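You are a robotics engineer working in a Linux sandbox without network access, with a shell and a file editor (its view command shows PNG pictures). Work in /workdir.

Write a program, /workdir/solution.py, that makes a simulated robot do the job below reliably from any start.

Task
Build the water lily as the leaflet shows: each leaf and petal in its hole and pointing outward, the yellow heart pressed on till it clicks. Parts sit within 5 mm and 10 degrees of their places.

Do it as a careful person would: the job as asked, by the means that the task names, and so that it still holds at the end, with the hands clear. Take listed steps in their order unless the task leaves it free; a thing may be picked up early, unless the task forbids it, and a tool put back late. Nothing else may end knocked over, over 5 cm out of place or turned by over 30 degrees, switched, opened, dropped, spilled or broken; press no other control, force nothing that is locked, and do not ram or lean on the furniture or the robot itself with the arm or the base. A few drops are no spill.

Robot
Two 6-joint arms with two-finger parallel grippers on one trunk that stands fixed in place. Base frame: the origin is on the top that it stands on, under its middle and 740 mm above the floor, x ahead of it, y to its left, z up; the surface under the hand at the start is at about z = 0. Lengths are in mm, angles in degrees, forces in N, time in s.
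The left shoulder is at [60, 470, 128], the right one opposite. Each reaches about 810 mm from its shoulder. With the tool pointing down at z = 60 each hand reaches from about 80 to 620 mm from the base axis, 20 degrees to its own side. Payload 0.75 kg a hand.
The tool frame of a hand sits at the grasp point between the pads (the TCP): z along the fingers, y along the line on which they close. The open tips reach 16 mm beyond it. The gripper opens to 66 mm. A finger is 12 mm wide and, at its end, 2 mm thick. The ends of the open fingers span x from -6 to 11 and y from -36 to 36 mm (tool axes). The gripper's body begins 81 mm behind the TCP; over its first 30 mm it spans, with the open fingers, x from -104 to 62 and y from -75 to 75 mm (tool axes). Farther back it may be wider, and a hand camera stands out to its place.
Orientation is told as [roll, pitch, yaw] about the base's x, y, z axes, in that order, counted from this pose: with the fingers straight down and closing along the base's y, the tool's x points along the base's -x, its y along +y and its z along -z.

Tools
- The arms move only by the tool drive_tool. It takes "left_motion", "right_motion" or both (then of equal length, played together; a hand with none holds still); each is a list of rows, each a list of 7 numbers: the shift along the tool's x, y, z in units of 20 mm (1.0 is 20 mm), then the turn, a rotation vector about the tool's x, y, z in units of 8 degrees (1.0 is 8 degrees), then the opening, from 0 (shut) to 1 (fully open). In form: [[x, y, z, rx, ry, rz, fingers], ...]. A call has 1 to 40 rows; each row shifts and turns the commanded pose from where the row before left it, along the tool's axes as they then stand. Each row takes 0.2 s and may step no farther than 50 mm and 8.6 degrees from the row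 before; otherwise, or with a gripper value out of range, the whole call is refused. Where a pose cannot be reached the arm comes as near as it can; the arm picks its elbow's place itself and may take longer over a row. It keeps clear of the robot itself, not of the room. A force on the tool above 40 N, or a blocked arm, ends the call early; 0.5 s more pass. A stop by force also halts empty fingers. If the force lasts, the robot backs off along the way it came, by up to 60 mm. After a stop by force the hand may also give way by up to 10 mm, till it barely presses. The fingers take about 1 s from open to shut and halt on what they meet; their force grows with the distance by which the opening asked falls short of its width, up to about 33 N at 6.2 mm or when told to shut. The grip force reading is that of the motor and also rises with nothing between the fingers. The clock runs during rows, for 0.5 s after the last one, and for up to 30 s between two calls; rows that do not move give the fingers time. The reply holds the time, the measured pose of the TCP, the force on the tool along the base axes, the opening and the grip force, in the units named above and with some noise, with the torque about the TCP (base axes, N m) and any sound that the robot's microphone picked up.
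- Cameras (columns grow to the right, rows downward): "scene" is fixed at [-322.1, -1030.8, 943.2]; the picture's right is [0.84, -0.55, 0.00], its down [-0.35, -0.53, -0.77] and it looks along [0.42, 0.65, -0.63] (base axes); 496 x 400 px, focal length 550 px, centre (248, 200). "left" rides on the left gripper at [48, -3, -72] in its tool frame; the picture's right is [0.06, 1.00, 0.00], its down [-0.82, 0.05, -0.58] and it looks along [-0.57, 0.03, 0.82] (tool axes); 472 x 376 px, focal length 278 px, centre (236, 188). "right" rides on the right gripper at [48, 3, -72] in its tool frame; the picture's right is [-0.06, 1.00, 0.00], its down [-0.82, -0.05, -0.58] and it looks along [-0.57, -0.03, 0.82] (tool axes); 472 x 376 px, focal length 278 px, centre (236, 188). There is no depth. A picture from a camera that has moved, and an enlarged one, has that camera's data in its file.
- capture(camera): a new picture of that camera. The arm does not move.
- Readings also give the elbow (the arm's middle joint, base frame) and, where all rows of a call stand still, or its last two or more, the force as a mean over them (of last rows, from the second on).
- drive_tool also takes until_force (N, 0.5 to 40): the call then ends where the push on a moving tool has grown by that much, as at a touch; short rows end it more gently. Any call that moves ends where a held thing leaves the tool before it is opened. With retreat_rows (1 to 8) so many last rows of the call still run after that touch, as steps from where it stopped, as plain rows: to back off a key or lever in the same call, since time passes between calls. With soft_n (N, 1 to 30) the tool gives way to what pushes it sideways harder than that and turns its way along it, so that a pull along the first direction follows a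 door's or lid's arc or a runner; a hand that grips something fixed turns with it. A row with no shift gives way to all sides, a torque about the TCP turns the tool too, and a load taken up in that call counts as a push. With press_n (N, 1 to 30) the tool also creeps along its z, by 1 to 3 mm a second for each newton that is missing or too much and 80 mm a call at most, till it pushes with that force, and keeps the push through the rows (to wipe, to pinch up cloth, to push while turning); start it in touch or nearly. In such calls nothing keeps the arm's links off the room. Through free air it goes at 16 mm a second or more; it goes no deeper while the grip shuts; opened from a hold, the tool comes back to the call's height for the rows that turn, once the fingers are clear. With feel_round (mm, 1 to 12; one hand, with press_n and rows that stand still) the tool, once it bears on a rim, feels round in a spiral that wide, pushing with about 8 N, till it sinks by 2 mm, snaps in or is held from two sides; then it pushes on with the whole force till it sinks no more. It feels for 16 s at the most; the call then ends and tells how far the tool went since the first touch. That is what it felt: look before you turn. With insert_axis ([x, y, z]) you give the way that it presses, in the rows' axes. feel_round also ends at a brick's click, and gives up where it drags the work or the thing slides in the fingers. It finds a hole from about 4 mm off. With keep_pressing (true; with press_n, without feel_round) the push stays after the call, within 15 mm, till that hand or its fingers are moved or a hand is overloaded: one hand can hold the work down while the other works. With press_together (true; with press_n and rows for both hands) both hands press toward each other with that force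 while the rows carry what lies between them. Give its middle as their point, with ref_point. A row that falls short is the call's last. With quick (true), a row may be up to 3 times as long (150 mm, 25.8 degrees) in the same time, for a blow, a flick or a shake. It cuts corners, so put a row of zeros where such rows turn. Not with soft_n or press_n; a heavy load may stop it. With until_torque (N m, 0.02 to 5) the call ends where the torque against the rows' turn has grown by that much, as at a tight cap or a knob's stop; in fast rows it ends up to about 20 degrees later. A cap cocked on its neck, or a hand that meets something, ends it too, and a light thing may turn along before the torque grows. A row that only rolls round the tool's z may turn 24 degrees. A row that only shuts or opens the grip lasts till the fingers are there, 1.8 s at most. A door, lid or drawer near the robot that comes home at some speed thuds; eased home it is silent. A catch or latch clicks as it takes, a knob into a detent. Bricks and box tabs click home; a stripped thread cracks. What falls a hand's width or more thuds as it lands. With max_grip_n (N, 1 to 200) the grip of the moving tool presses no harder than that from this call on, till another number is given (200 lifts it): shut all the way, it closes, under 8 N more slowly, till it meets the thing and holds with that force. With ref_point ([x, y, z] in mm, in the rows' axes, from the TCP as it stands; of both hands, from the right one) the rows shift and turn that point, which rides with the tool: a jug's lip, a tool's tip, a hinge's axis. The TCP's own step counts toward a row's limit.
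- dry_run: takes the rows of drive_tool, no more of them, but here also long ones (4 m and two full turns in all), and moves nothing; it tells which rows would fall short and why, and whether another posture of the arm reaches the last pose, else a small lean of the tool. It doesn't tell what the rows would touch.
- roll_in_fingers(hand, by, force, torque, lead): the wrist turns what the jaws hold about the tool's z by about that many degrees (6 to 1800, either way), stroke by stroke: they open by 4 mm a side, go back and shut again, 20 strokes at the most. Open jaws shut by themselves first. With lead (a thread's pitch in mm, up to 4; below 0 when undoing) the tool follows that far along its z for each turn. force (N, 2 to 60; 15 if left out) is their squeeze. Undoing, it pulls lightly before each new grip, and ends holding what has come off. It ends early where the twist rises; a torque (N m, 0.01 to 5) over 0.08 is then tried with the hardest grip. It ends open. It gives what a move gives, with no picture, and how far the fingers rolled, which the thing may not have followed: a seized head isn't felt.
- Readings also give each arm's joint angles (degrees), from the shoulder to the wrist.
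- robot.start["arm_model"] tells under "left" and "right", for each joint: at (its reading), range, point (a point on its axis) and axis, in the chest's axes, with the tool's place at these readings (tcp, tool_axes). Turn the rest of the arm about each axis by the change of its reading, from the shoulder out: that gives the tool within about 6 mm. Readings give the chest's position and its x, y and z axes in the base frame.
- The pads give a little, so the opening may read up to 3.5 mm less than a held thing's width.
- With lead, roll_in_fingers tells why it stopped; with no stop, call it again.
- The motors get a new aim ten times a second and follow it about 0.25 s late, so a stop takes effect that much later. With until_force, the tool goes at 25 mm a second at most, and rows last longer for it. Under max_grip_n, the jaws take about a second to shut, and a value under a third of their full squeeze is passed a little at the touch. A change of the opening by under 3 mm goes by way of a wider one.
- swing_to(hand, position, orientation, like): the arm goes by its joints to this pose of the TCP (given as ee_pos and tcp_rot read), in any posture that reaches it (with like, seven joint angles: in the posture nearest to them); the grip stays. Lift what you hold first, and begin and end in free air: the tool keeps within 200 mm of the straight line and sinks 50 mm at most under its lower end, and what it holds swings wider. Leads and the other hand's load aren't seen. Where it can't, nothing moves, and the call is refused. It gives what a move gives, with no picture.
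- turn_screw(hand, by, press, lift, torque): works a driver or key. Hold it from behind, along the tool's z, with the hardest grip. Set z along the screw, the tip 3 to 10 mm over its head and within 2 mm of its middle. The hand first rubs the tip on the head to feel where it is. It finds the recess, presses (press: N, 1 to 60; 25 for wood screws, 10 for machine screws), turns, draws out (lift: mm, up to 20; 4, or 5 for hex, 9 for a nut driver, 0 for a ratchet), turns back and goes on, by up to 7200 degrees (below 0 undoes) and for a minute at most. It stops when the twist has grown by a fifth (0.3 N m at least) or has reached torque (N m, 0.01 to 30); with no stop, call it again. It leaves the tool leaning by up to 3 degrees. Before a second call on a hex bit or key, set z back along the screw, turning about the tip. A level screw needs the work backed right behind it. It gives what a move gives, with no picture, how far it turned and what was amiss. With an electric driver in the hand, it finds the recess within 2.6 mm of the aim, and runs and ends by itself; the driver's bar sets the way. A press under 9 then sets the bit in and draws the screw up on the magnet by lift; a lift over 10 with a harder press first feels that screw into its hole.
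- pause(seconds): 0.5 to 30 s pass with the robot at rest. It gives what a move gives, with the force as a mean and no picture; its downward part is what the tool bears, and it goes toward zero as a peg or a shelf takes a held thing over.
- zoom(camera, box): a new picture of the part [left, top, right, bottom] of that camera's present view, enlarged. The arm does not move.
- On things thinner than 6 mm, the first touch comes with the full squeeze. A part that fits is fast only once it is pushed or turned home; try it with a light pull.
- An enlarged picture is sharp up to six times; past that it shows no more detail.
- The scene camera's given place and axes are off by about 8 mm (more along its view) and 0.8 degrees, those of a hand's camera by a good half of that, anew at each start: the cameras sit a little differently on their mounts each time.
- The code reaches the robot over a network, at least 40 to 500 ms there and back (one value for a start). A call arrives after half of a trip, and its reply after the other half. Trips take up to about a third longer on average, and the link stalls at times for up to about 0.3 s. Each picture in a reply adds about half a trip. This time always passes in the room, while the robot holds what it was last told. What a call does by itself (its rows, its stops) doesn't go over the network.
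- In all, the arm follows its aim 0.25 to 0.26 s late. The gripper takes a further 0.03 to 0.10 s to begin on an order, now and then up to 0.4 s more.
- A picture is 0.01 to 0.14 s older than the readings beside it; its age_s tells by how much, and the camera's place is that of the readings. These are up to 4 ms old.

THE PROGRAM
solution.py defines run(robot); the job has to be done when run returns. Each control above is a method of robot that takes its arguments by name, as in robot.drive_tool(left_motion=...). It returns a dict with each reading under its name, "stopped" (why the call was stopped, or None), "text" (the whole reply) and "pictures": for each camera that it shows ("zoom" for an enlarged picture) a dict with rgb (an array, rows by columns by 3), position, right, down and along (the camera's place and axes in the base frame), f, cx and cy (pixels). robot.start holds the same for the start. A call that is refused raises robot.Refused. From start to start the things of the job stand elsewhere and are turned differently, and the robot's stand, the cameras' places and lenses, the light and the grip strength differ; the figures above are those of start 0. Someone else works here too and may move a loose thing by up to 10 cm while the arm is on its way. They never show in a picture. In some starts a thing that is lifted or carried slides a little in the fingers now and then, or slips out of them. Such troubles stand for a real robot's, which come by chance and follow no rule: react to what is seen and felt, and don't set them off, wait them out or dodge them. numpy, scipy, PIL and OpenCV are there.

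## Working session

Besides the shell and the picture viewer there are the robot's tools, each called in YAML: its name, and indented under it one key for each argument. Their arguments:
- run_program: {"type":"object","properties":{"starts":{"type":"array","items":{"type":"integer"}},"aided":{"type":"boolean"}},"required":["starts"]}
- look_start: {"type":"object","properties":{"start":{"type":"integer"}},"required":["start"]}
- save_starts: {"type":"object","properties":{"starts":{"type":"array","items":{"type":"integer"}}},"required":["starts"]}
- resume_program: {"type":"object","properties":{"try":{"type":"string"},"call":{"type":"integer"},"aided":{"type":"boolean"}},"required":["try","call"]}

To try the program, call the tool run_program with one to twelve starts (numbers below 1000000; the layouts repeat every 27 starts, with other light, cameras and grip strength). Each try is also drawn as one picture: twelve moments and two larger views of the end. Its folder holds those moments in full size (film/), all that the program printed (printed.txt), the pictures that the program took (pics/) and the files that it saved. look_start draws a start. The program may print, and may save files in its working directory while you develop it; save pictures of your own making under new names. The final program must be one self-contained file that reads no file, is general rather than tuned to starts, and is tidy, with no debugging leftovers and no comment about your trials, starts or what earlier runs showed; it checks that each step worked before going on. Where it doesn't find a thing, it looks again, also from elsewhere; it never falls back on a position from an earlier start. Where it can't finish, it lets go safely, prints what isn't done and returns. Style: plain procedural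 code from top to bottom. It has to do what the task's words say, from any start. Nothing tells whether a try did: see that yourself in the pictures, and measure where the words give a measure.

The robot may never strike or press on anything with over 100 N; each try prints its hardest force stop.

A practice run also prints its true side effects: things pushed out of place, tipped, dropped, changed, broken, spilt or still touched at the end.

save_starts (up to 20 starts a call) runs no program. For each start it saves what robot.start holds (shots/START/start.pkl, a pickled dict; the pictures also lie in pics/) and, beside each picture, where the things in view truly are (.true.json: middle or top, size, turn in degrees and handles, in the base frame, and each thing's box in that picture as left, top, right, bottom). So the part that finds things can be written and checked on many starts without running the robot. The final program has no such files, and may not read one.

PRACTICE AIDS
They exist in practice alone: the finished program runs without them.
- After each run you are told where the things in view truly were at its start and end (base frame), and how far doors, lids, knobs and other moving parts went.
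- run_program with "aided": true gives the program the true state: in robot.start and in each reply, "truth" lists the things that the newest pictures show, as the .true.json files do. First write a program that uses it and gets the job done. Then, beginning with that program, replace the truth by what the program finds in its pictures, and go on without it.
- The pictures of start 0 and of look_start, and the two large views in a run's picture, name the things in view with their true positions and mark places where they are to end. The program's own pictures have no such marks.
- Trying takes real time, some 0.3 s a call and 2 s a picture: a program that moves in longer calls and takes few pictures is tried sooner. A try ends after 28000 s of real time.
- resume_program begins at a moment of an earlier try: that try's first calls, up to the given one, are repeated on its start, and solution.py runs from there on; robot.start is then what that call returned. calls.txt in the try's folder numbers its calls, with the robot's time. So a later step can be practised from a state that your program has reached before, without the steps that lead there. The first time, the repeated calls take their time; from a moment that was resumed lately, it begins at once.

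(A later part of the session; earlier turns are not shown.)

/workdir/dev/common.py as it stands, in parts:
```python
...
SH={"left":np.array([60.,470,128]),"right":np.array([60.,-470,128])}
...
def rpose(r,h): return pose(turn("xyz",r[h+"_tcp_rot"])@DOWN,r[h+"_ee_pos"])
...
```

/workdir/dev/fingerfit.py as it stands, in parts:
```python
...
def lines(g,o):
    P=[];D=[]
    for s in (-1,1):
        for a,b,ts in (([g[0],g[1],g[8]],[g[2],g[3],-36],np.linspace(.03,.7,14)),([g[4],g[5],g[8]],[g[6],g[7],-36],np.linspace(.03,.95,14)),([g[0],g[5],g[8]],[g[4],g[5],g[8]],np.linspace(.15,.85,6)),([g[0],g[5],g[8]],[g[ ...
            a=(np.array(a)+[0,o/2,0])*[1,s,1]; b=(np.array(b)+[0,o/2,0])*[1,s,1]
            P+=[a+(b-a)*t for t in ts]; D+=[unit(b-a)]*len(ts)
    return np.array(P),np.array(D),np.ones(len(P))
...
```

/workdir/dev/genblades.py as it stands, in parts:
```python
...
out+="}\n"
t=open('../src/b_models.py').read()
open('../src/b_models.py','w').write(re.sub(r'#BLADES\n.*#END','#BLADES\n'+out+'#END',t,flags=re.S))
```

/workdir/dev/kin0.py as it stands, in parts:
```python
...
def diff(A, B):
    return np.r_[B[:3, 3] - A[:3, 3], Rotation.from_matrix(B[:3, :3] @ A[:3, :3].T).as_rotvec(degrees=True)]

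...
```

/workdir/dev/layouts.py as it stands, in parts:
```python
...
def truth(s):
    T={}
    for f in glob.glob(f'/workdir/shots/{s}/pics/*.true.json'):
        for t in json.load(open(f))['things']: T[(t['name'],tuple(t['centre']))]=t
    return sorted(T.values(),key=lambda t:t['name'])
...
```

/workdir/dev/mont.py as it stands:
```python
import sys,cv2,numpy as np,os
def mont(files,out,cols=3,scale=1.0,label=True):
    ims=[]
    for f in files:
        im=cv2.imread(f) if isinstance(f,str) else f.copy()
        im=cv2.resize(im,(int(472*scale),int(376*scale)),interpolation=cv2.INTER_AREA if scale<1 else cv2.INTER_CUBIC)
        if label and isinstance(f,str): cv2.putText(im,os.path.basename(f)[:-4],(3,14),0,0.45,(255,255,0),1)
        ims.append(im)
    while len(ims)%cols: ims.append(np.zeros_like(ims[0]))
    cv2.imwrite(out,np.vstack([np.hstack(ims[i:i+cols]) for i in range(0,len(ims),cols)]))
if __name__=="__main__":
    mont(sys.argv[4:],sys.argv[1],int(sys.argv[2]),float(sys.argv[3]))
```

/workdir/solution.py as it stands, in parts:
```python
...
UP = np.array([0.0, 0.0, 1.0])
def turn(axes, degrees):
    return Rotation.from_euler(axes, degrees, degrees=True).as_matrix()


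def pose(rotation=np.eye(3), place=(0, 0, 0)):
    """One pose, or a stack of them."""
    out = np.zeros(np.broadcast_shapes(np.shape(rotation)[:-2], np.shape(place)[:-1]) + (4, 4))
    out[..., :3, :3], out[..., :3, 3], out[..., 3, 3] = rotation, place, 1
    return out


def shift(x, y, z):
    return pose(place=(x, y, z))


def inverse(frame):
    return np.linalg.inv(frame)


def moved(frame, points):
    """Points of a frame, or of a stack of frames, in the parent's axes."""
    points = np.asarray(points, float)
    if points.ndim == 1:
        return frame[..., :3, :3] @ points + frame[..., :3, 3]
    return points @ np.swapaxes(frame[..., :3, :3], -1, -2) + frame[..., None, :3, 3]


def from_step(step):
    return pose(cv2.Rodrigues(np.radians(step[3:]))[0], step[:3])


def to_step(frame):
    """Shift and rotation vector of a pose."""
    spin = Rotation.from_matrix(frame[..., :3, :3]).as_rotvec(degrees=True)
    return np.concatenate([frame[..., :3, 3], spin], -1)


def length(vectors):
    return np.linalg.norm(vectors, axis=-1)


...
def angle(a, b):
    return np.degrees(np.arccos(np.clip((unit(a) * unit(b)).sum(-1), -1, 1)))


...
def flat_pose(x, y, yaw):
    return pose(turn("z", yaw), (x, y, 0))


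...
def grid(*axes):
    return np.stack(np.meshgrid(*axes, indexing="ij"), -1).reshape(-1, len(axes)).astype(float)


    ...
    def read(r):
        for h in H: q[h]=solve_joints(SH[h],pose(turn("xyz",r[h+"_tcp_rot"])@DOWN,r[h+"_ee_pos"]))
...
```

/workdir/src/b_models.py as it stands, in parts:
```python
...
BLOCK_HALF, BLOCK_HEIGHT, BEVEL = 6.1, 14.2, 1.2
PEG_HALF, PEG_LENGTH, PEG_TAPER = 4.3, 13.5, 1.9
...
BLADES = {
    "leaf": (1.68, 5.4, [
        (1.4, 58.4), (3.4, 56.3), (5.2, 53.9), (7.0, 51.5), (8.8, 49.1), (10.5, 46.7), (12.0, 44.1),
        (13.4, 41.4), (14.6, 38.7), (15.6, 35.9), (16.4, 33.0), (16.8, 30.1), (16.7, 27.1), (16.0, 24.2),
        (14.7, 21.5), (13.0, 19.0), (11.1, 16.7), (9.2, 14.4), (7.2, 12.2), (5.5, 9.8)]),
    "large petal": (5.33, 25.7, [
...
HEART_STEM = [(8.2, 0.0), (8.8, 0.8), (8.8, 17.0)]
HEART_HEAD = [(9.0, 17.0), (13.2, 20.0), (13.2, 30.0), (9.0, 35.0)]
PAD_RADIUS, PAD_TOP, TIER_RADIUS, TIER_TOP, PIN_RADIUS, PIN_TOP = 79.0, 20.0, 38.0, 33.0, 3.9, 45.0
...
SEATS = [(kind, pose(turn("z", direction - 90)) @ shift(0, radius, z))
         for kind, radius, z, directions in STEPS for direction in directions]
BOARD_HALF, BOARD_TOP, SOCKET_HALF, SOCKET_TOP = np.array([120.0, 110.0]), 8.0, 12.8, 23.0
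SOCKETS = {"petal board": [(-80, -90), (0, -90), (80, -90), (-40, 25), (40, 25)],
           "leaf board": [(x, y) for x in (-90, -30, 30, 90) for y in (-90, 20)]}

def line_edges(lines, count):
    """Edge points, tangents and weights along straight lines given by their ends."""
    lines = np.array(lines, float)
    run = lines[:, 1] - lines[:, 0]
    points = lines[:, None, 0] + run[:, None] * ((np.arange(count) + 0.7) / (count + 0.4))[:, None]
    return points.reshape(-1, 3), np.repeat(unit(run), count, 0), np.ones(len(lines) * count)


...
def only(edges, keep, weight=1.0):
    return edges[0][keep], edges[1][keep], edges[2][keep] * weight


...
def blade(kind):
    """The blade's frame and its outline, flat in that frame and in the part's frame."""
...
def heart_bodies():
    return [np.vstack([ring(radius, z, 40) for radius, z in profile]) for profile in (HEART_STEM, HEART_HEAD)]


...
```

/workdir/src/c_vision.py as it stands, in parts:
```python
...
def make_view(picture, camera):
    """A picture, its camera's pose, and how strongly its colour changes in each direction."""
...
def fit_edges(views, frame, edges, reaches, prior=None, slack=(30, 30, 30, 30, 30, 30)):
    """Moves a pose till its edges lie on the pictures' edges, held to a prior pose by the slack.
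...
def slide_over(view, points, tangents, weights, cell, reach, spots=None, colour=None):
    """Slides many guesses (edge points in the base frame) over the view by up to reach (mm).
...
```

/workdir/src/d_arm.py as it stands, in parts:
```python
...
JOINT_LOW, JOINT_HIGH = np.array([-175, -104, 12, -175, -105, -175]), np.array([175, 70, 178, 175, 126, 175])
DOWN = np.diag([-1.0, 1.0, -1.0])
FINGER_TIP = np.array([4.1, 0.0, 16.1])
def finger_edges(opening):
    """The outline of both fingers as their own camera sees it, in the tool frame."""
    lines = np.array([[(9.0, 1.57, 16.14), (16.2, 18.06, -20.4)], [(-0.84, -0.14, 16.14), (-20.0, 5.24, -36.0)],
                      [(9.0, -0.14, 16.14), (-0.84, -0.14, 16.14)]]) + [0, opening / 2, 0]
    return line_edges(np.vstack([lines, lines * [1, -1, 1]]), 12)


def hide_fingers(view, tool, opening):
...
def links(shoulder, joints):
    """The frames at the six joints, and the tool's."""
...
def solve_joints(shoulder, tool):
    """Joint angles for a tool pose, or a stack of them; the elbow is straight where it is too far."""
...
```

```bash
cd /workdir; cat >> src/d_arm.py <<'E'
def arm_frames(arm, joints, errors=None):
    """Where the links truly are at these readings. The errors are those of the joints and the base."""
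    errors = arm.errors if errors is None else errors
    base = shift(*arm.shoulder) @ from_step(errors[6:12])
    return [base @ frame for frame in links(np.zeros(3), joints + errors[:6])]


def tool_pose(arm, joints=None):
    return arm_frames(arm, arm.joints if joints is None else joints)[-1]


def camera_mount(arm, errors=None):
    return from_step((arm.errors if errors is None else errors)[12:]) @ arm.mount


def joints_for(arm, tool):
    """The readings at which the tool truly has this pose."""
    base = shift(*arm.shoulder) @ from_step(arm.errors[6:12])
    return solve_joints(np.zeros(3), inverse(base) @ tool) - arm.errors[:6]


def strain(joints):
    """Zero for an easy posture, rising toward the joints' limits, endless beyond them."""
    room = np.minimum(joints - JOINT_LOW, JOINT_HIGH - joints)
    return np.where(room.min(-1) > 0, np.square(np.maximum(1 - room / JOINT_EASE, 0)).sum(-1), np.inf)


def levers(arm, joints, point):
    """How far a point that rides with the tool goes for a degree of each joint."""
    frames = arm_frames(arm, joints)
    return np.radians([np.cross(frame[:3, axis], moved(frames[-1], point) - frame[:3, 3])
                       for frame, axis in zip(frames, (2, 1, 1, 0, 1, 0))]).T


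def sag_and_friction(joints):
    """How far the joints hang under their command, and how far they trail it when they move."""
    frames = links(np.zeros(3), joints * [0, 1, 1, 1, 1, 1])
    elbow, wrist, tool = (frames[i][..., 0, 3] / 1000 for i in (2, 3, 6))
    load = wrist + 0.5 * (tool - wrist)
    sag = np.stack([0 * load, 1.9 * load + 0.6 * elbow, 2.1 * (load - elbow),
                    -0.25 * np.cross(frames[3][..., :3, 0], frames[6][..., :3, 2])[..., 2],
                    -0.45 * np.cross(frames[4][..., :3, 1], frames[6][..., :3, 2])[..., 2], 0 * load], -1)
    return sag, np.array([0.27, 0.1, 0.15, 0.16, 0.14, 0.33]) + abs(sag) * [0, 0.58, 0.55, 0.3, 0.3, 0]


E
sed -i 's/^JOINT_LOW, JOINT_HIGH = .*/JOINT_LOW, JOINT_HIGH = np.array([-165, -95, 26, -100, 8, -172]), np.array([165, 66, 172, 100, 123, 172])\nJOINT_EASE = np.array([10, 10, 24, 40, 22, 10])/' src/d_arm.py
cat > src/e_room.py <<'E'
# ---------------------------------------------------------------- keeping clear of things
# A solid is a box whose upright corners may be rounded. The hand is a set of balls.

def solid(frame, half_x, half_y, low, high, rounding=0.0):
    return Record(frame=frame @ shift(0, 0, (low + high) / 2), half=np.array([half_x, half_y, (high - low) / 2]),
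                  rounding=rounding)


def drum(frame, radius, low, high):
    return solid(frame, radius, radius, low, high, radius)


def part_solids(kind, frame):
    if kind == "heart":
        return [drum(frame, max(profile)[0], profile[0][1], profile[-1][1]) for profile in (HEART_STEM, HEART_HEAD)]
    sheet = blade(kind)
    (width, tip), root = sheet.half.max(0), sheet.half[0, 1]
    return [solid(frame, BLOCK_HALF, BLOCK_HALF, 0, BLOCK_HEIGHT), solid(frame, PEG_HALF, PEG_HALF, -PEG_LENGTH, 0),
            solid(frame @ sheet.frame @ shift(0, (root + tip) / 2, 0), width, (tip - root) / 2, -1, 1, width)]


@lru_cache
def part_points(kind):
    """Points that span a part."""
    if kind == "heart":
        return np.vstack(heart_bodies())[::4]
    return np.vstack([grid((-BLOCK_HALF, BLOCK_HALF), (-BLOCK_HALF, BLOCK_HALF), (0, BLOCK_HEIGHT)),
                      grid((-PEG_HALF, PEG_HALF), (-PEG_HALF, PEG_HALF), (1 - PEG_LENGTH,)), blade(kind).outline])


def obstacles(job, but=None):
    """Everything known to stand on the table, but for one part."""
    solids = [drum(pose(), 46, 0, 85), drum(pose(turn("y", -25), (0, 0, 60)), 30, 0, 800),
              solid(shift(800, 0, 0), 100, 1000, 0, 1000)]
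    for arm in job.arms:
        foot = shift(*arm.shoulder[:2] + arm.errors[6:8], 0)
        solids += [drum(foot, 106, 0, 22), drum(foot, 68, 0, 160), solid(foot @ shift(-110, 0, 0), 100, 55, 0, 85)]
    for name, frame in job.fixtures.items():
        if name == "pad":
            solids += [drum(frame, radius, 0, top) for radius, top in
                       ((PAD_RADIUS, PAD_TOP), (TIER_RADIUS, TIER_TOP), (PIN_RADIUS, PIN_TOP))]
            solids += [piece for seat in job.filled for piece in part_solids(SEATS[seat][0], frame @ SEATS[seat][1])]
        elif name == "leaflet":
            solids += [solid(frame @ LEAFLET_FACE, *LEAFLET_HALF + 8, -12, 8), solid(frame, *LEAFLET_FOOT, 0, 6)]
        else:
            solids += [solid(frame, *BOARD_HALF, 0, BOARD_TOP)]
            solids += [solid(frame @ shift(x, y, 0), SOCKET_HALF, SOCKET_HALF, 0, SOCKET_TOP) for x, y in SOCKETS[name]]
    return solids + [piece for part in job.parts if part is not but for piece in part_solids(part.kind, part.pose)]


def gaps(solids, points, sizes=0.0, cap=20.0):
    """Each ball's distance from the table or the nearest solid, up to the cap."""
    flat = points.reshape(-1, 3)
    limit = np.broadcast_to(sizes, points.shape[:-1]).ravel() + cap
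    nearest = np.minimum(flat[:, 2], limit)
    low, high = np.ascontiguousarray(flat.T - limit), np.ascontiguousarray(flat.T + limit)
    bounds = low.min(1, initial=np.inf), high.max(1, initial=-np.inf)
    for piece in solids:
        middle, extent = piece.frame[:3, 3], abs(piece.frame[:3, :3]) @ piece.half
        if (bounds[0] < middle + extent).all() and (bounds[1] > middle - extent).all():
            near = np.flatnonzero(((low < (middle + extent)[:, None]) & (high > (middle - extent)[:, None])).all(0))
            x, y, z = (abs((flat[near] - middle) @ piece.frame[:3, :3]) - piece.half + piece.rounding).T
            side = np.where((x > 0) & (y > 0), np.hypot(x, y), np.maximum(x, y))
            nearest[near] = np.minimum(nearest[near], np.maximum(side, z) - piece.rounding)
    return nearest.reshape(points.shape[:-1]) - sizes


@lru_cache
def hand_balls(opening):
    """Balls that cover the hand, in the tool frame: middles and sizes."""
    balls = [(0, 0, z, 42) for z in (-130, -165, -200)] + [(54, 0, -80, 14), (45, 0, -100, 18)]
    balls += [(x, y, -86, 8) for x in (-17, 26) for y in np.linspace(-71, 71, 7)]
    balls += [(x, y, z, 8) for x, z in ((-45, -95), (-70, -95), (-97, -96), (-107, -116)) for y in (-18, 18)]
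    for z in (16.1, 13, 9, 4, -3, -12, -23, -36, -58):
        back, front, inner, outer = (np.interp(z, (-58, -36, 16.1), sizes) for sizes in
                                     ((-28, -20, -0.8), (25, 19.2, 9), (7, 5.2, 0), (42, 25, 1.6)))
        balls += [(x, side * (opening / 2 + y), z, (16.1 - z) / 30) for side in (-1, 1)
                  for x, y in ((back, inner), (front, inner), (back, outer), (front, outer), ((back + front) / 2, outer))]
    return np.array(balls)[:, :3], np.array(balls)[:, 3]


def hand_gap(solids, tools, opening, cap=20.0):
    middles, sizes = hand_balls(round(opening))
    return gaps(solids, moved(tools, middles), sizes, cap).min(-1)


def arm_gap(solids, arm, joints):
    """How far the hand, what it holds and the forearm are from the nearest thing."""
    frames = arm_frames(arm, joints)
    gap = np.minimum(hand_gap(solids, frames[-1], arm.opening),
                     gaps(solids, moved(frames[3], grid(np.arange(-300, 1, 50), [0], [0])), 40).min(-1))
    if arm.held:
        gap = np.minimum(gap, gaps(solids, moved(frames[-1] @ arm.grasp, part_points(arm.held.kind))).min(-1))
    return gap


def airspace(job):
    """The obstacles to free flight: nothing loose on the table stands higher than the blanket."""
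    return [solid(pose(), 2000, 2000, 0, BLANKET)] + obstacles(job)


E
cat > src/f_motion.py <<'E'
# ---------------------------------------------------------------- moving

FULL_OPENING, BLANKET = 66.0, 72.0
ROW_UNITS = np.array([20, 20, 20, 8, 8, 8])
SOFTNESS = np.array([1.33, 0.22, 0.25, 0.73, 1.55, 5.5])  # Degrees that each joint gives to 1 N m.


class Setback(Exception):
    """A step that did not work."""


def read_arms(job, reply):
    for arm in job.arms:
        tool = pose(turn("xyz", reply[arm.name + "_tcp_rot"]) @ DOWN, reply[arm.name + "_ee_pos"])
        arm.joints, arm.opening = solve_joints(arm.shoulder, tool), reply[arm.name + "_opening"]


def anchor(job, arm):
    """Gives the arm an absolute command where it stands, since rows only add to the last command."""
    tool = links(arm.shoulder, arm.joints - sag_and_friction(arm.joints)[0])[-1]
    angles = Rotation.from_matrix(tool[:3, :3] @ DOWN).as_euler("xyz", degrees=True)
    try:
        read_arms(job, job.robot.swing_to(hand=arm.name, position=tool[:3, 3].tolist(), orientation=angles.tolist()))
        arm.command, arm.trim = tool, np.zeros(6)
    except job.robot.Refused:
        pass


def play(job, arm, aims, **options):
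    """Commands these joint angles, one set a row."""
    tools = np.concatenate([[arm.command], links(arm.shoulder, aims)[-1]])
    steps = to_step(inverse(tools[:-1]) @ tools[1:])
    rows = np.c_[steps / ROW_UNITS, np.full(len(steps), np.clip(arm.grip / FULL_OPENING, 0, 1))]
    for first in range(0, len(rows), 40):
        reply = job.robot.drive_tool(**{arm.name + "_motion": rows[first:first + 40].tolist()}, **options)
        read_arms(job, reply)
        arm.command = tools[:first + 41][-1]
        if reply["stopped"] or any("out of reach" in key for key in reply):
            arm.command = links(arm.shoulder, arm.joints - sag_and_friction(arm.joints)[0])[-1]
            raise Setback(f"the {arm.name} arm stopped short: {reply['stopped'] or 'out of reach'}")
    return reply


def follow(job, arm, path):
    """Runs through joint angles, leading each joint by its sag and friction, and ends at ease."""
    path = np.vstack([path, path[-1:], path[-1:]])
    sag, friction = sag_and_friction(path)
    ways = np.clip(np.diff(path, axis=0, prepend=[arm.joints]) * len(path) / 0.1, -1, 1)
    ways[-2] = ways[-3]
    return play(job, arm, path - sag + arm.trim + ways * friction)


def spaced(arm, path, stride):
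    """A fine path cut into rows of up to this many mm, eased at both ends."""
    tools = tool_pose(arm, path)
    steps = to_step(inverse(tools[:-1]) @ tools[1:])
    run = np.r_[0, np.cumsum(np.maximum(length(steps[:, :3]) / stride, length(steps[:, 3:]) / min(stride, 6)) + 1e-6)]
    count = int(run[-1] + 2.5)
    speeds = np.minimum(np.minimum(np.arange(count) / 2 + 0.5, np.arange(count)[::-1] / 3 + 0.33), 1)
    return np.stack([np.interp(np.cumsum(speeds) / speeds.sum() * run[-1], run, joint) for joint in path.T], 1)


def go_straight(job, arm, *tools, stride=12.0):
    """Takes the tool through these poses on straight lines."""
    line = [tool_pose(arm)]
    for tool in tools:
        start = line[-1]
        line += [start @ from_step(to_step(inverse(start) @ tool) * share) for share in np.arange(1, 11) / 10]
    path = np.clip(joints_for(arm, np.array(line)), JOINT_LOW - 2, JOINT_HIGH + 2)
    return follow(job, arm, spaced(arm, path, stride))


def travel(job, arm, goal):
    """Takes the arm to a posture through free air, rearing up on the way as far as it has to."""
    solids, share = airspace(job), np.linspace(0, 1, 41)[:, None]
    hump = np.minimum(5 * np.minimum(share, 1 - share), 1)
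    direct = arm.joints + (goal - arm.joints) * share
    paths = np.clip([direct + hump * [0, -rear, fold * rear, 0, 0, 0] for rear in (0, 4, 10, 20, 35, 50)
                     for fold in (0.3, 1)], JOINT_LOW - 2, JOINT_HIGH + 2)
    gap = arm_gap(solids, arm, paths)
    wanted = np.minimum(np.where(share < 0.5, gap[0, 0], gap[0, -1]) - 3, 12) * (1 - hump) + 12 * hump
    follow(job, arm, spaced(arm, paths[np.argmin(np.maximum(wanted.T - gap, 0).sum(1))], 36))


def settle(job, arm, tool, point=FINGER_TIP, within=(0.5, 0.5, 0.6)):
    """Nudges the arm till a point of the tool is where this pose puts it; the wrist does the last bit."""
    for _ in range(8):
        miss = moved(tool, point) - moved(tool_pose(arm), point)
        change = joints_for(arm, tool) - arm.joints
        if length(miss / within) < 1 and length(to_step(inverse(tool) @ tool_pose(arm))[3:]) < 1:
            break
        lever = levers(arm, arm.joints, point) / np.array(within)[:, None]
        moving = (abs(change) > 0.35) | [False, abs(miss[2]) > 0.6 * within[2], False, True, True, False]
        change[~moving] = 0
        change[moving] += np.linalg.solve(lever[:, moving].T @ lever[:, moving] + np.eye(moving.sum()),
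                                          lever[:, moving].T @ (miss / within - lever @ change))
        goal = arm.joints + change
        follow(job, arm, goal[None])
        arm.trim += 0.5 * np.clip(goal - arm.joints, -0.5, 0.5)


def set_grip(job, arm, opening, **options):
    arm.grip = opening
    return play(job, arm, np.tile(solve_joints(arm.shoulder, arm.command), (3, 1)), **options)


def park(job, arm):
    """Folds the arm up over its own base."""
    rest = np.array([np.sign(arm.shoulder[1]) * 25, -50, 125, 0, 85, 0])
    if abs(arm.joints - rest).max() > 5:
        travel(job, arm, rest)


def take_turn(job, arm):
    for other in job.arms:
        if other is not arm:
            park(job, other)


E
cat > src/g_look.py <<'E'
# ---------------------------------------------------------------- looking with the hands

def start_arm(robot, name, shoulder):
    """An arm's record, with its camera's mount measured from the fingers in its first picture."""
    picture, opening = robot.start["pictures"][name], robot.start[name + "_opening"]
    tool = pose(turn("xyz", robot.start[name + "_tcp_rot"]) @ DOWN, robot.start[name + "_ee_pos"])
    axes = Rotation.from_matrix(np.transpose([picture["right"], picture["down"], picture["along"]])).as_matrix()
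    told = inverse(pose(axes, picture["position"])) @ tool
    view, edges = make_view(picture, pose()), finger_edges(opening)
    points, tangents, weights = only(edges, edges[0][:, 2] > -5)
    fits = []
    for guess in pose(place=grid([0], [0], range(-12, 13, 4))) @ told:
        _, shifts = slide_over(view, moved(guess, points)[None], (tangents @ guess[:3, :3].T)[None], weights[None], 1, 14)
        fits.append(fit_edges([view], shift(*shifts[0]) @ guess, lambda eye: edges, (3, 3, 2, 2, 1, 1, 0.5),
                              told, (5, 5, 5, 0.4, 0.4, 0.4)))
    return Record(name=name, shoulder=np.array(shoulder, float), mount=inverse(best_fit(fits).pose),
                  errors=np.zeros(18), joints=solve_joints(shoulder, tool), command=tool, trim=np.zeros(6),
                  opening=opening, grip=FULL_OPENING, held=None, grasp=None)


def best_fit(fits):
    return max(fits, key=lambda fit: fit.share)


def hand_view(arm, picture):
    tool = tool_pose(arm)
    view = make_view(picture, tool @ camera_mount(arm))
    view.arm, view.joints = arm, arm.joints
    hide_fingers(view, tool, arm.opening)
    return view


def snap(job, arm, target=None, radius=0.0):
    """A picture from the hand; with a target, enlarged to show so many mm round it."""
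    if target is None:
        return hand_view(arm, job.robot.capture(camera=arm.name)["pictures"][arm.name])
    lens = job.robot.start["pictures"][arm.name]
    middle = np.array([lens["cx"], lens["cy"]])
    local = moved(inverse(tool_pose(arm) @ camera_mount(arm)), target)
    half = middle * np.clip(radius * lens["f"] / max(local[2], 1) / middle[1], 1 / 6, 1)
    at = np.clip(middle + local[:2] * lens["f"] / max(local[2], 1), half, 2 * middle - half)
    box = np.rint(np.r_[at - half, at + half]).astype(int).tolist()
    return hand_view(arm, job.robot.zoom(camera=arm.name, box=box)["pictures"]["zoom"])


def look_posture(job, arm, target, distance, side=UP, roll=None):
    """The cost and joints of the easiest posture that looks at a target, from about the given side."""
    spins = turn("ZYZ", grid(range(0, 360, 30), (1, 12, 24, 36, 48), range(0, 360, 30))) @ turn("x", 180)
    cameras = np.concatenate([pose(spins, target - spins[:, :, 2] * distance * far) for far in (1, 1.3)])
    joints = joints_for(arm, cameras @ inverse(camera_mount(arm)))
    near = arm.joints if roll is None else np.r_[arm.joints[:5], roll]
    cost = (strain(joints) + (angle(-cameras[:, :3, 2], side) / 14) ** 2 + length(joints - near) / 60
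            + 5 * (length(cameras[:, :3, 3] - target) / distance - 1))
    order = np.argsort(cost)[:200]
    cost = cost[order] + np.where(arm_gap(airspace(job), arm, joints[order]) > 15, 0, np.inf)
    return cost.min(), joints[order[cost.argmin()]]


def look_at(job, arm, target, distance, side=UP, roll=None):
    cost, joints = look_posture(job, arm, np.array(target, float), distance, side, roll)
    if np.isinf(cost):
        raise Setback(f"the {arm.name} hand cannot look at {np.round(target)}")
    take_turn(job, arm)
    travel(job, arm, joints)


E
python - <<'E'
t=open('src/b_models.py').read()
t=t.replace('''

def line_edges(''','''
LEAFLET_FACE, LEAFLET_HALF, LEAFLET_FOOT = pose(turn("x", 60), (0, -22, 132)), np.array([210.0, 149.0]), (150, 97)


def line_edges(''',1)
open('src/b_models.py','w').write(t)
E
cat > dev/build.py <<'E'
import glob,sys,re
t="".join(open(f).read().rstrip("\n")+"\n\n\n" for f in sorted(glob.glob('/workdir/src/[a-z]_*.py')))
t=re.sub(r'#(BLADES|END)\n','',t)
if len(sys.argv)<2: t="".join(l for l in t.splitlines(True) if '#DBG' not in l)
for f in sys.argv[1:]: t+=open(f).read()+"\n"
open('/workdir/solution.py','w').write(t.rstrip("\n")+"\n")
E
cat > dev/x_survey.py <<'E'
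import pickle
SURVEY=[(400,420),(330,660),(90,690),(370,170),(130,110),(30,270)]
def run(robot):
    job=Record(robot=robot,arms=[start_arm(robot,"left",(60,470,128)),start_arm(robot,"right",(60,-470,128))],fixtures={},filled=set(),parts=[])
    log=[]; truth={}
    def keep(tag,arm,r):
        p=dict(list(r["pictures"].values())[0]); p["rgb"]=cv2.imencode(".png",p["rgb"])[1]
        log.append(dict(tag=tag,hand=arm.name,joints=arm.joints,opening=arm.opening,pic=p,truth=r.get("truth"),mount=arm.mount))
        for t in things(r): truth[t["name"]]=t
    def things(r): return r["truth"]["things"] if isinstance(r["truth"],dict) else r["truth"]
    for t in things(robot.start): truth[t["name"]]=t
    job.fixtures["leaflet"]=flat_pose(574,100,-90); LEAFLET_HALF[0]=400
    try:
        for arm in job.arms: anchor(job,arm)
        for arm in job.arms:
            for x,y in SURVEY:
                try: look_at(job,arm,(x,y*np.sign(arm.shoulder[1]),0),350)
                except Setback as e: print(e); continue
                keep("survey",arm,robot.capture(camera=arm.name))
        for arm in job.arms[::-1]:
            for name,roll,az in (("b",-120,0),("p",-100,90),("p",0,200),("b",10,120),("b",120,240),("p",110,300)):
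                t=truth["lily pad" if name=="p" else "petal board" if arm.name=="left" else "leaf board"]
                try: look_at(job,arm,t["centre"],220,turn("ZY",[az,22])@UP,roll)
                except Setback as e: print(e); continue
                keep(name,arm,robot.capture(camera=arm.name))
        seen={}
        for l in log:
            for t in things(l):
                if t["name"] in ("lily leaf","large petal","small petal","lily heart"): seen[tuple(np.round(np.array(t["centre"])/5))]=t
        rng=np.random.default_rng(0); n=0; its=[]
        for t in sorted(seen.values(),key=lambda t:-t["centre"][1]):
            if abs(t["tilt"]-{"lily leaf":20,"large petal":39,"small petal":60}.get(t["name"],99))<10 and t["centre"][2]<15 and rng.random()<.6: continue
            arm=job.arms[t["centre"][1]<0]; c=np.array(t["centre"],float); n+=1
            for side in (UP,turn("ZY",[rng.uniform(0,360),35])@UP):
                try: look_at(job,arm,c,200,side)
                except Setback as e: print(e); continue
                keep((n,t),arm,robot.zoom(camera=arm.name,box=[236-118,188-94,236+118,188+94]))
        print([(k,v["centre"],v["size"],v["yaw"]) for k,v in truth.items() if not any(s in k for s in("lily","petal","board"))])
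    finally:
        pickle.dump(log,open("log.pkl","wb"))
E
python dev/build.py dev/x_survey.py
cat > dev/fake.py <<'E'
from common import *
class Fake:
    class Refused(Exception): pass
    def __init__(s,n):
        s.start=pickle.load(open(f'/workdir/shots/{n}/start.pkl','rb')); from layouts import truth; s.start['truth']=truth(n); s.T={h:rpose(s.start,h) for h in SH}; s.t=0
    def r(s):
        o=dict(stopped=None,text='',truth=s.start['truth'])
        for h in SH: o|={h+'_ee_pos':s.T[h][:3,3],h+'_tcp_rot':Rotation.from_matrix(s.T[h][:3,:3]@DOWN).as_euler('xyz',degrees=True),h+'_opening':66}
        return o
    def swing_to(s,hand,position,orientation): s.T[hand]=pose(turn('xyz',orientation)@DOWN,position); return s.r()
    def drive_tool(s,**k):
        for h in SH:
            for row in k.get(h+'_motion',[]):
                st=np.array(row[:6])*ROW_UNITS; assert length(st[:3])<50 and length(st[3:])<8.6,st; s.T[h]=s.T[h]@from_step(st); s.t+=.2
        return s.r()
    def capture(s,camera): print(camera,round(s.t),s.T[camera][:3,3],solve_joints(SH[camera],s.T[camera]).round()); return dict(pictures={camera:s.start['pictures'][camera]},truth=s.start['truth'])
    def zoom(s,camera,box): return dict(pictures={'zoom':s.capture(camera)['pictures'][camera]},truth=s.start['truth'])
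if __name__=="__main__":
    os.chdir('/workdir/tmp'); g={}; exec(compile(open('../solution.py').read(),'../solution.py','exec'),g); g['run'](Fake(int(sys.argv[1])))
E
cd dev; time python fake.py 0
```

```text
Traceback (most recent call last):
  File "/workdir/dev/fake.py", line 19, in <module>
    os.chdir('/workdir/tmp'); g={}; exec(compile(open('../solution.py').read(),'../solution.py','exec'),g); g['run'](Fake(int(sys.argv[1])))
                                                                                                            ~~~~~~~~^^^^^^^^^^^^^^^^^^^^^^^^
  File "../solution.py", line 838, in run
    try: look_at(job,arm,(x,y*np.sign(arm.shoulder[1]),0),350)
         ~~~~~~~^^^^^^^^^^^^^^^^^^^^^^^^^^^^^^^^^^^^^^^^^^^^^^
  File "../solution.py", line 818, in look_at
    take_turn(job, arm)
    ~~~~~~~~~^^^^^^^^^^
  File "../solution.py", line 753, in take_turn
    park(job, other)
    ~~~~^^^^^^^^^^^^
  File "../solution.py", line 747, in park
    travel(job, arm, rest)
    ~~~~~~^^^^^^^^^^^^^^^^
  File "../solution.py", line 716, in travel
    gap = arm_gap(solids, arm, paths)
  File "../solution.py", line 624, in arm_gap
    frames = arm_frames(arm, joints)
  File "../solution.py", line 495, in arm_frames
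    return [base @ frame for frame in links(np.zeros(3), joints + errors[:6])]
                                      ~~~~~^^^^^^^^^^^^^^^^^^^^^^^^^^^^^^^^^^
  File "../solution.py", line 471, in links
    frame = frame @ pose(turn(axis, joints[..., i, None] - 90 * (i == 2)).reshape(joints.shape[:-1] + (3, 3)), offset)
                         ~~~~^^^^^^^^^^^^^^^^^^^^^^^^^^^^^^^^^^^^^^^^^^^^
  File "../solution.py", line 20, in turn
    return Rotation.from_euler(axes, degrees, degrees=True).as_matrix()
           ~~~~~~~~~~~~~~~~~~~^^^^^^^^^^^^^^^^^^^^^^^^^^^^^
  File "scipy/spatial/transform/_rotation.pyx", line 1428, in scipy.spatial.transform._rotation.Rotation.from_euler
  File "scipy/spatial/transform/_rotation.pyx", line 536, in scipy.spatial.transform._rotation._format_angles
ValueError: Expected float, 1D array, or 2D array for parameter `angles` corresponding to `seq`, got shape (12, 41, 1).

real	0m1.495s
user	0m1.261s
sys	0m0.146s
```

```bash
cd /workdir; python - <<'E'
t=open('src/a_base.py').read()
t=t.replace('''    return Rotation.from_euler(axes, degrees, degrees=True).as_matrix()
''','''    """One rotation, or a stack of them, from Euler angles."""
    shape = np.shape(degrees) if len(axes) == 1 else np.shape(degrees)[:-1]
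    return Rotation.from_euler(axes, np.reshape(degrees, (-1, len(axes))), degrees=True).as_matrix().reshape(*shape, 3, 3)
''')
open('src/a_base.py','w').write(t)
t=open('src/d_arm.py').read()
t=t.replace('turn(axis, joints[..., i, None] - 90 * (i == 2)).reshape(joints.shape[:-1] + (3, 3))','turn(axis, joints[..., i] - 90 * (i == 2))')
open('src/d_arm.py','w').write(t)
E
python dev/build.py dev/x_survey.py; cd dev; time python fake.py 0
```

```text
left 6 [393.52 414.52 266.42] [  6.   6.  82. -29. 110. -56.]
left 9 [333.35 653.64 266.21] [ 52.  -1.  91. -32. 102. -67.]
left 11 [ 95.29 692.06 263.94] [109. -23. 113. -33. 101. -70.]
left 17 [365.84 173.12 269.34] [-28.   9.  77. -36.  92. -85.]
left 19 [129.9  108.12 267.56] [-61.  -2.  93. -36.  89. -86.]
left 21 [ 24.75 267.9  263.6 ] [-69. -27. 116. -33. 103. -69.]
right 27 [ 395.42 -418.13  266.68] [-11.  -5.  95.  35.  94.  76.]
right 30 [ 333.6  -652.07  266.24] [-52.  -2.  91.  32. 102.  67.]
right 32 [  96.19 -693.73  264.03] [-109.  -23.  113.   33.  101.   71.]
right 38 [ 366.81 -171.54  269.51] [28. 10. 77. 36. 92. 86.]
right 40 [ 129.96 -106.25  267.68] [61. -2. 92. 36. 89. 87.]
right 42 [  23.86 -266.23  263.68] [ 70. -27. 116.  33. 102.  70.]
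right 48 [ 403.96 -395.24  136.21] [  22.    0.  110.  -19.   70. -128.]
right 51 [371.26 -72.71 153.1 ] [  63.   21.   81.  -31.   69. -148.]
right 56 [ 323.38 -158.6   149.9 ] [ 63.  17.  87. -27.  88. -20.]
right 58 [ 318.35 -352.07  136.75] [ 44.  13. 105. -29. 104.  -9.]
right 63 [ 317.56 -438.26  135.11] [-23.  -0. 124.  41.  90.  13.]
right 65 [ 394.55 -171.1   152.63] [ 20.  13. 107.  65.  66.  78.]
left 75 [404.58 164.52 141.53] [ -30.   13.   96.  -32.   62. -139.]
left 77 [365.92 -81.65 160.89] [-51.  30.  79. -67.  36. -92.]
left 79 [ 311.77 -133.12  160.26] [ -65.   44.   41.  -10.   64. -113.]
left 84 [326.2  217.56 136.95] [-45.  10.  95.   3.  84.  18.]
left 90 [326.3  118.22 139.14] [-69.   8. 107.  48.  57. 127.]
left 92 [ 382.59 -111.92  171.42] [-64.  42.  45.  13.  56. 142.]
left 96 [347.23 434.1  117.62] [-30. -10. 130.  39.  66.  75.]
left 100 [341.75 537.26 143.56] [ 14.   0. 108.  -0.  88.  83.]
left 103 [432.47 283.73 144.59] [-42.  15.  93.  34.  81.  73.]
left 105 [476.33 280.12 135.42] [-32.  21.  80.  18.  80. 121.]
left 108 [151.72 196.01 117.61] [-91.   1. 117.  29.  82.  53.]
left 110 [236.1  148.66 145.91] [-69.  22.  81.  14. 106.  95.]
left 112 [320.46 167.68 129.08] [-63.  21.  87.  28.  92.  57.]
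left 115 [317.48  66.4  158.13] [-74.  35.  64.  44. 100. 121.]
left 117 [428.32  10.53 144.06] [-61.  36.  60.  34.  68. 114.]
left 119 [387.89 -11.5  133.54] [-69.  30.  80.  57.  53. 122.]
right 132 [206.55 -52.27 123.55] [55. 18. 93. 37. 74. 69.]
right 135 [ 256.02 -140.55  149.58] [36. 22. 95. 50. 98. 12.]
right 137 [ 220.66 -351.03  121.16] [ 23.  -4. 123.  13.  94.  16.]
right 140 [ 264.79 -347.77  113.08] [  4.   5. 122.  33.  93.  56.]
right 141 [ 426.62 -353.7   130.59] [ 2. 15. 95. 31. 86. 51.]
right 143 [ 452.97 -313.89  121.5 ] [ 14.  18.  88.  17.  81. 100.]
right 146 [ 261.91 -459.92  137.12] [-27. -20. 135.  30.  83.  51.]
right 148 [ 284.05 -500.03  128.67] [-43.  -6. 133.  41.  88.  65.]
[]
real	0m3.122s
user	0m2.726s
sys	0m0.289s
```

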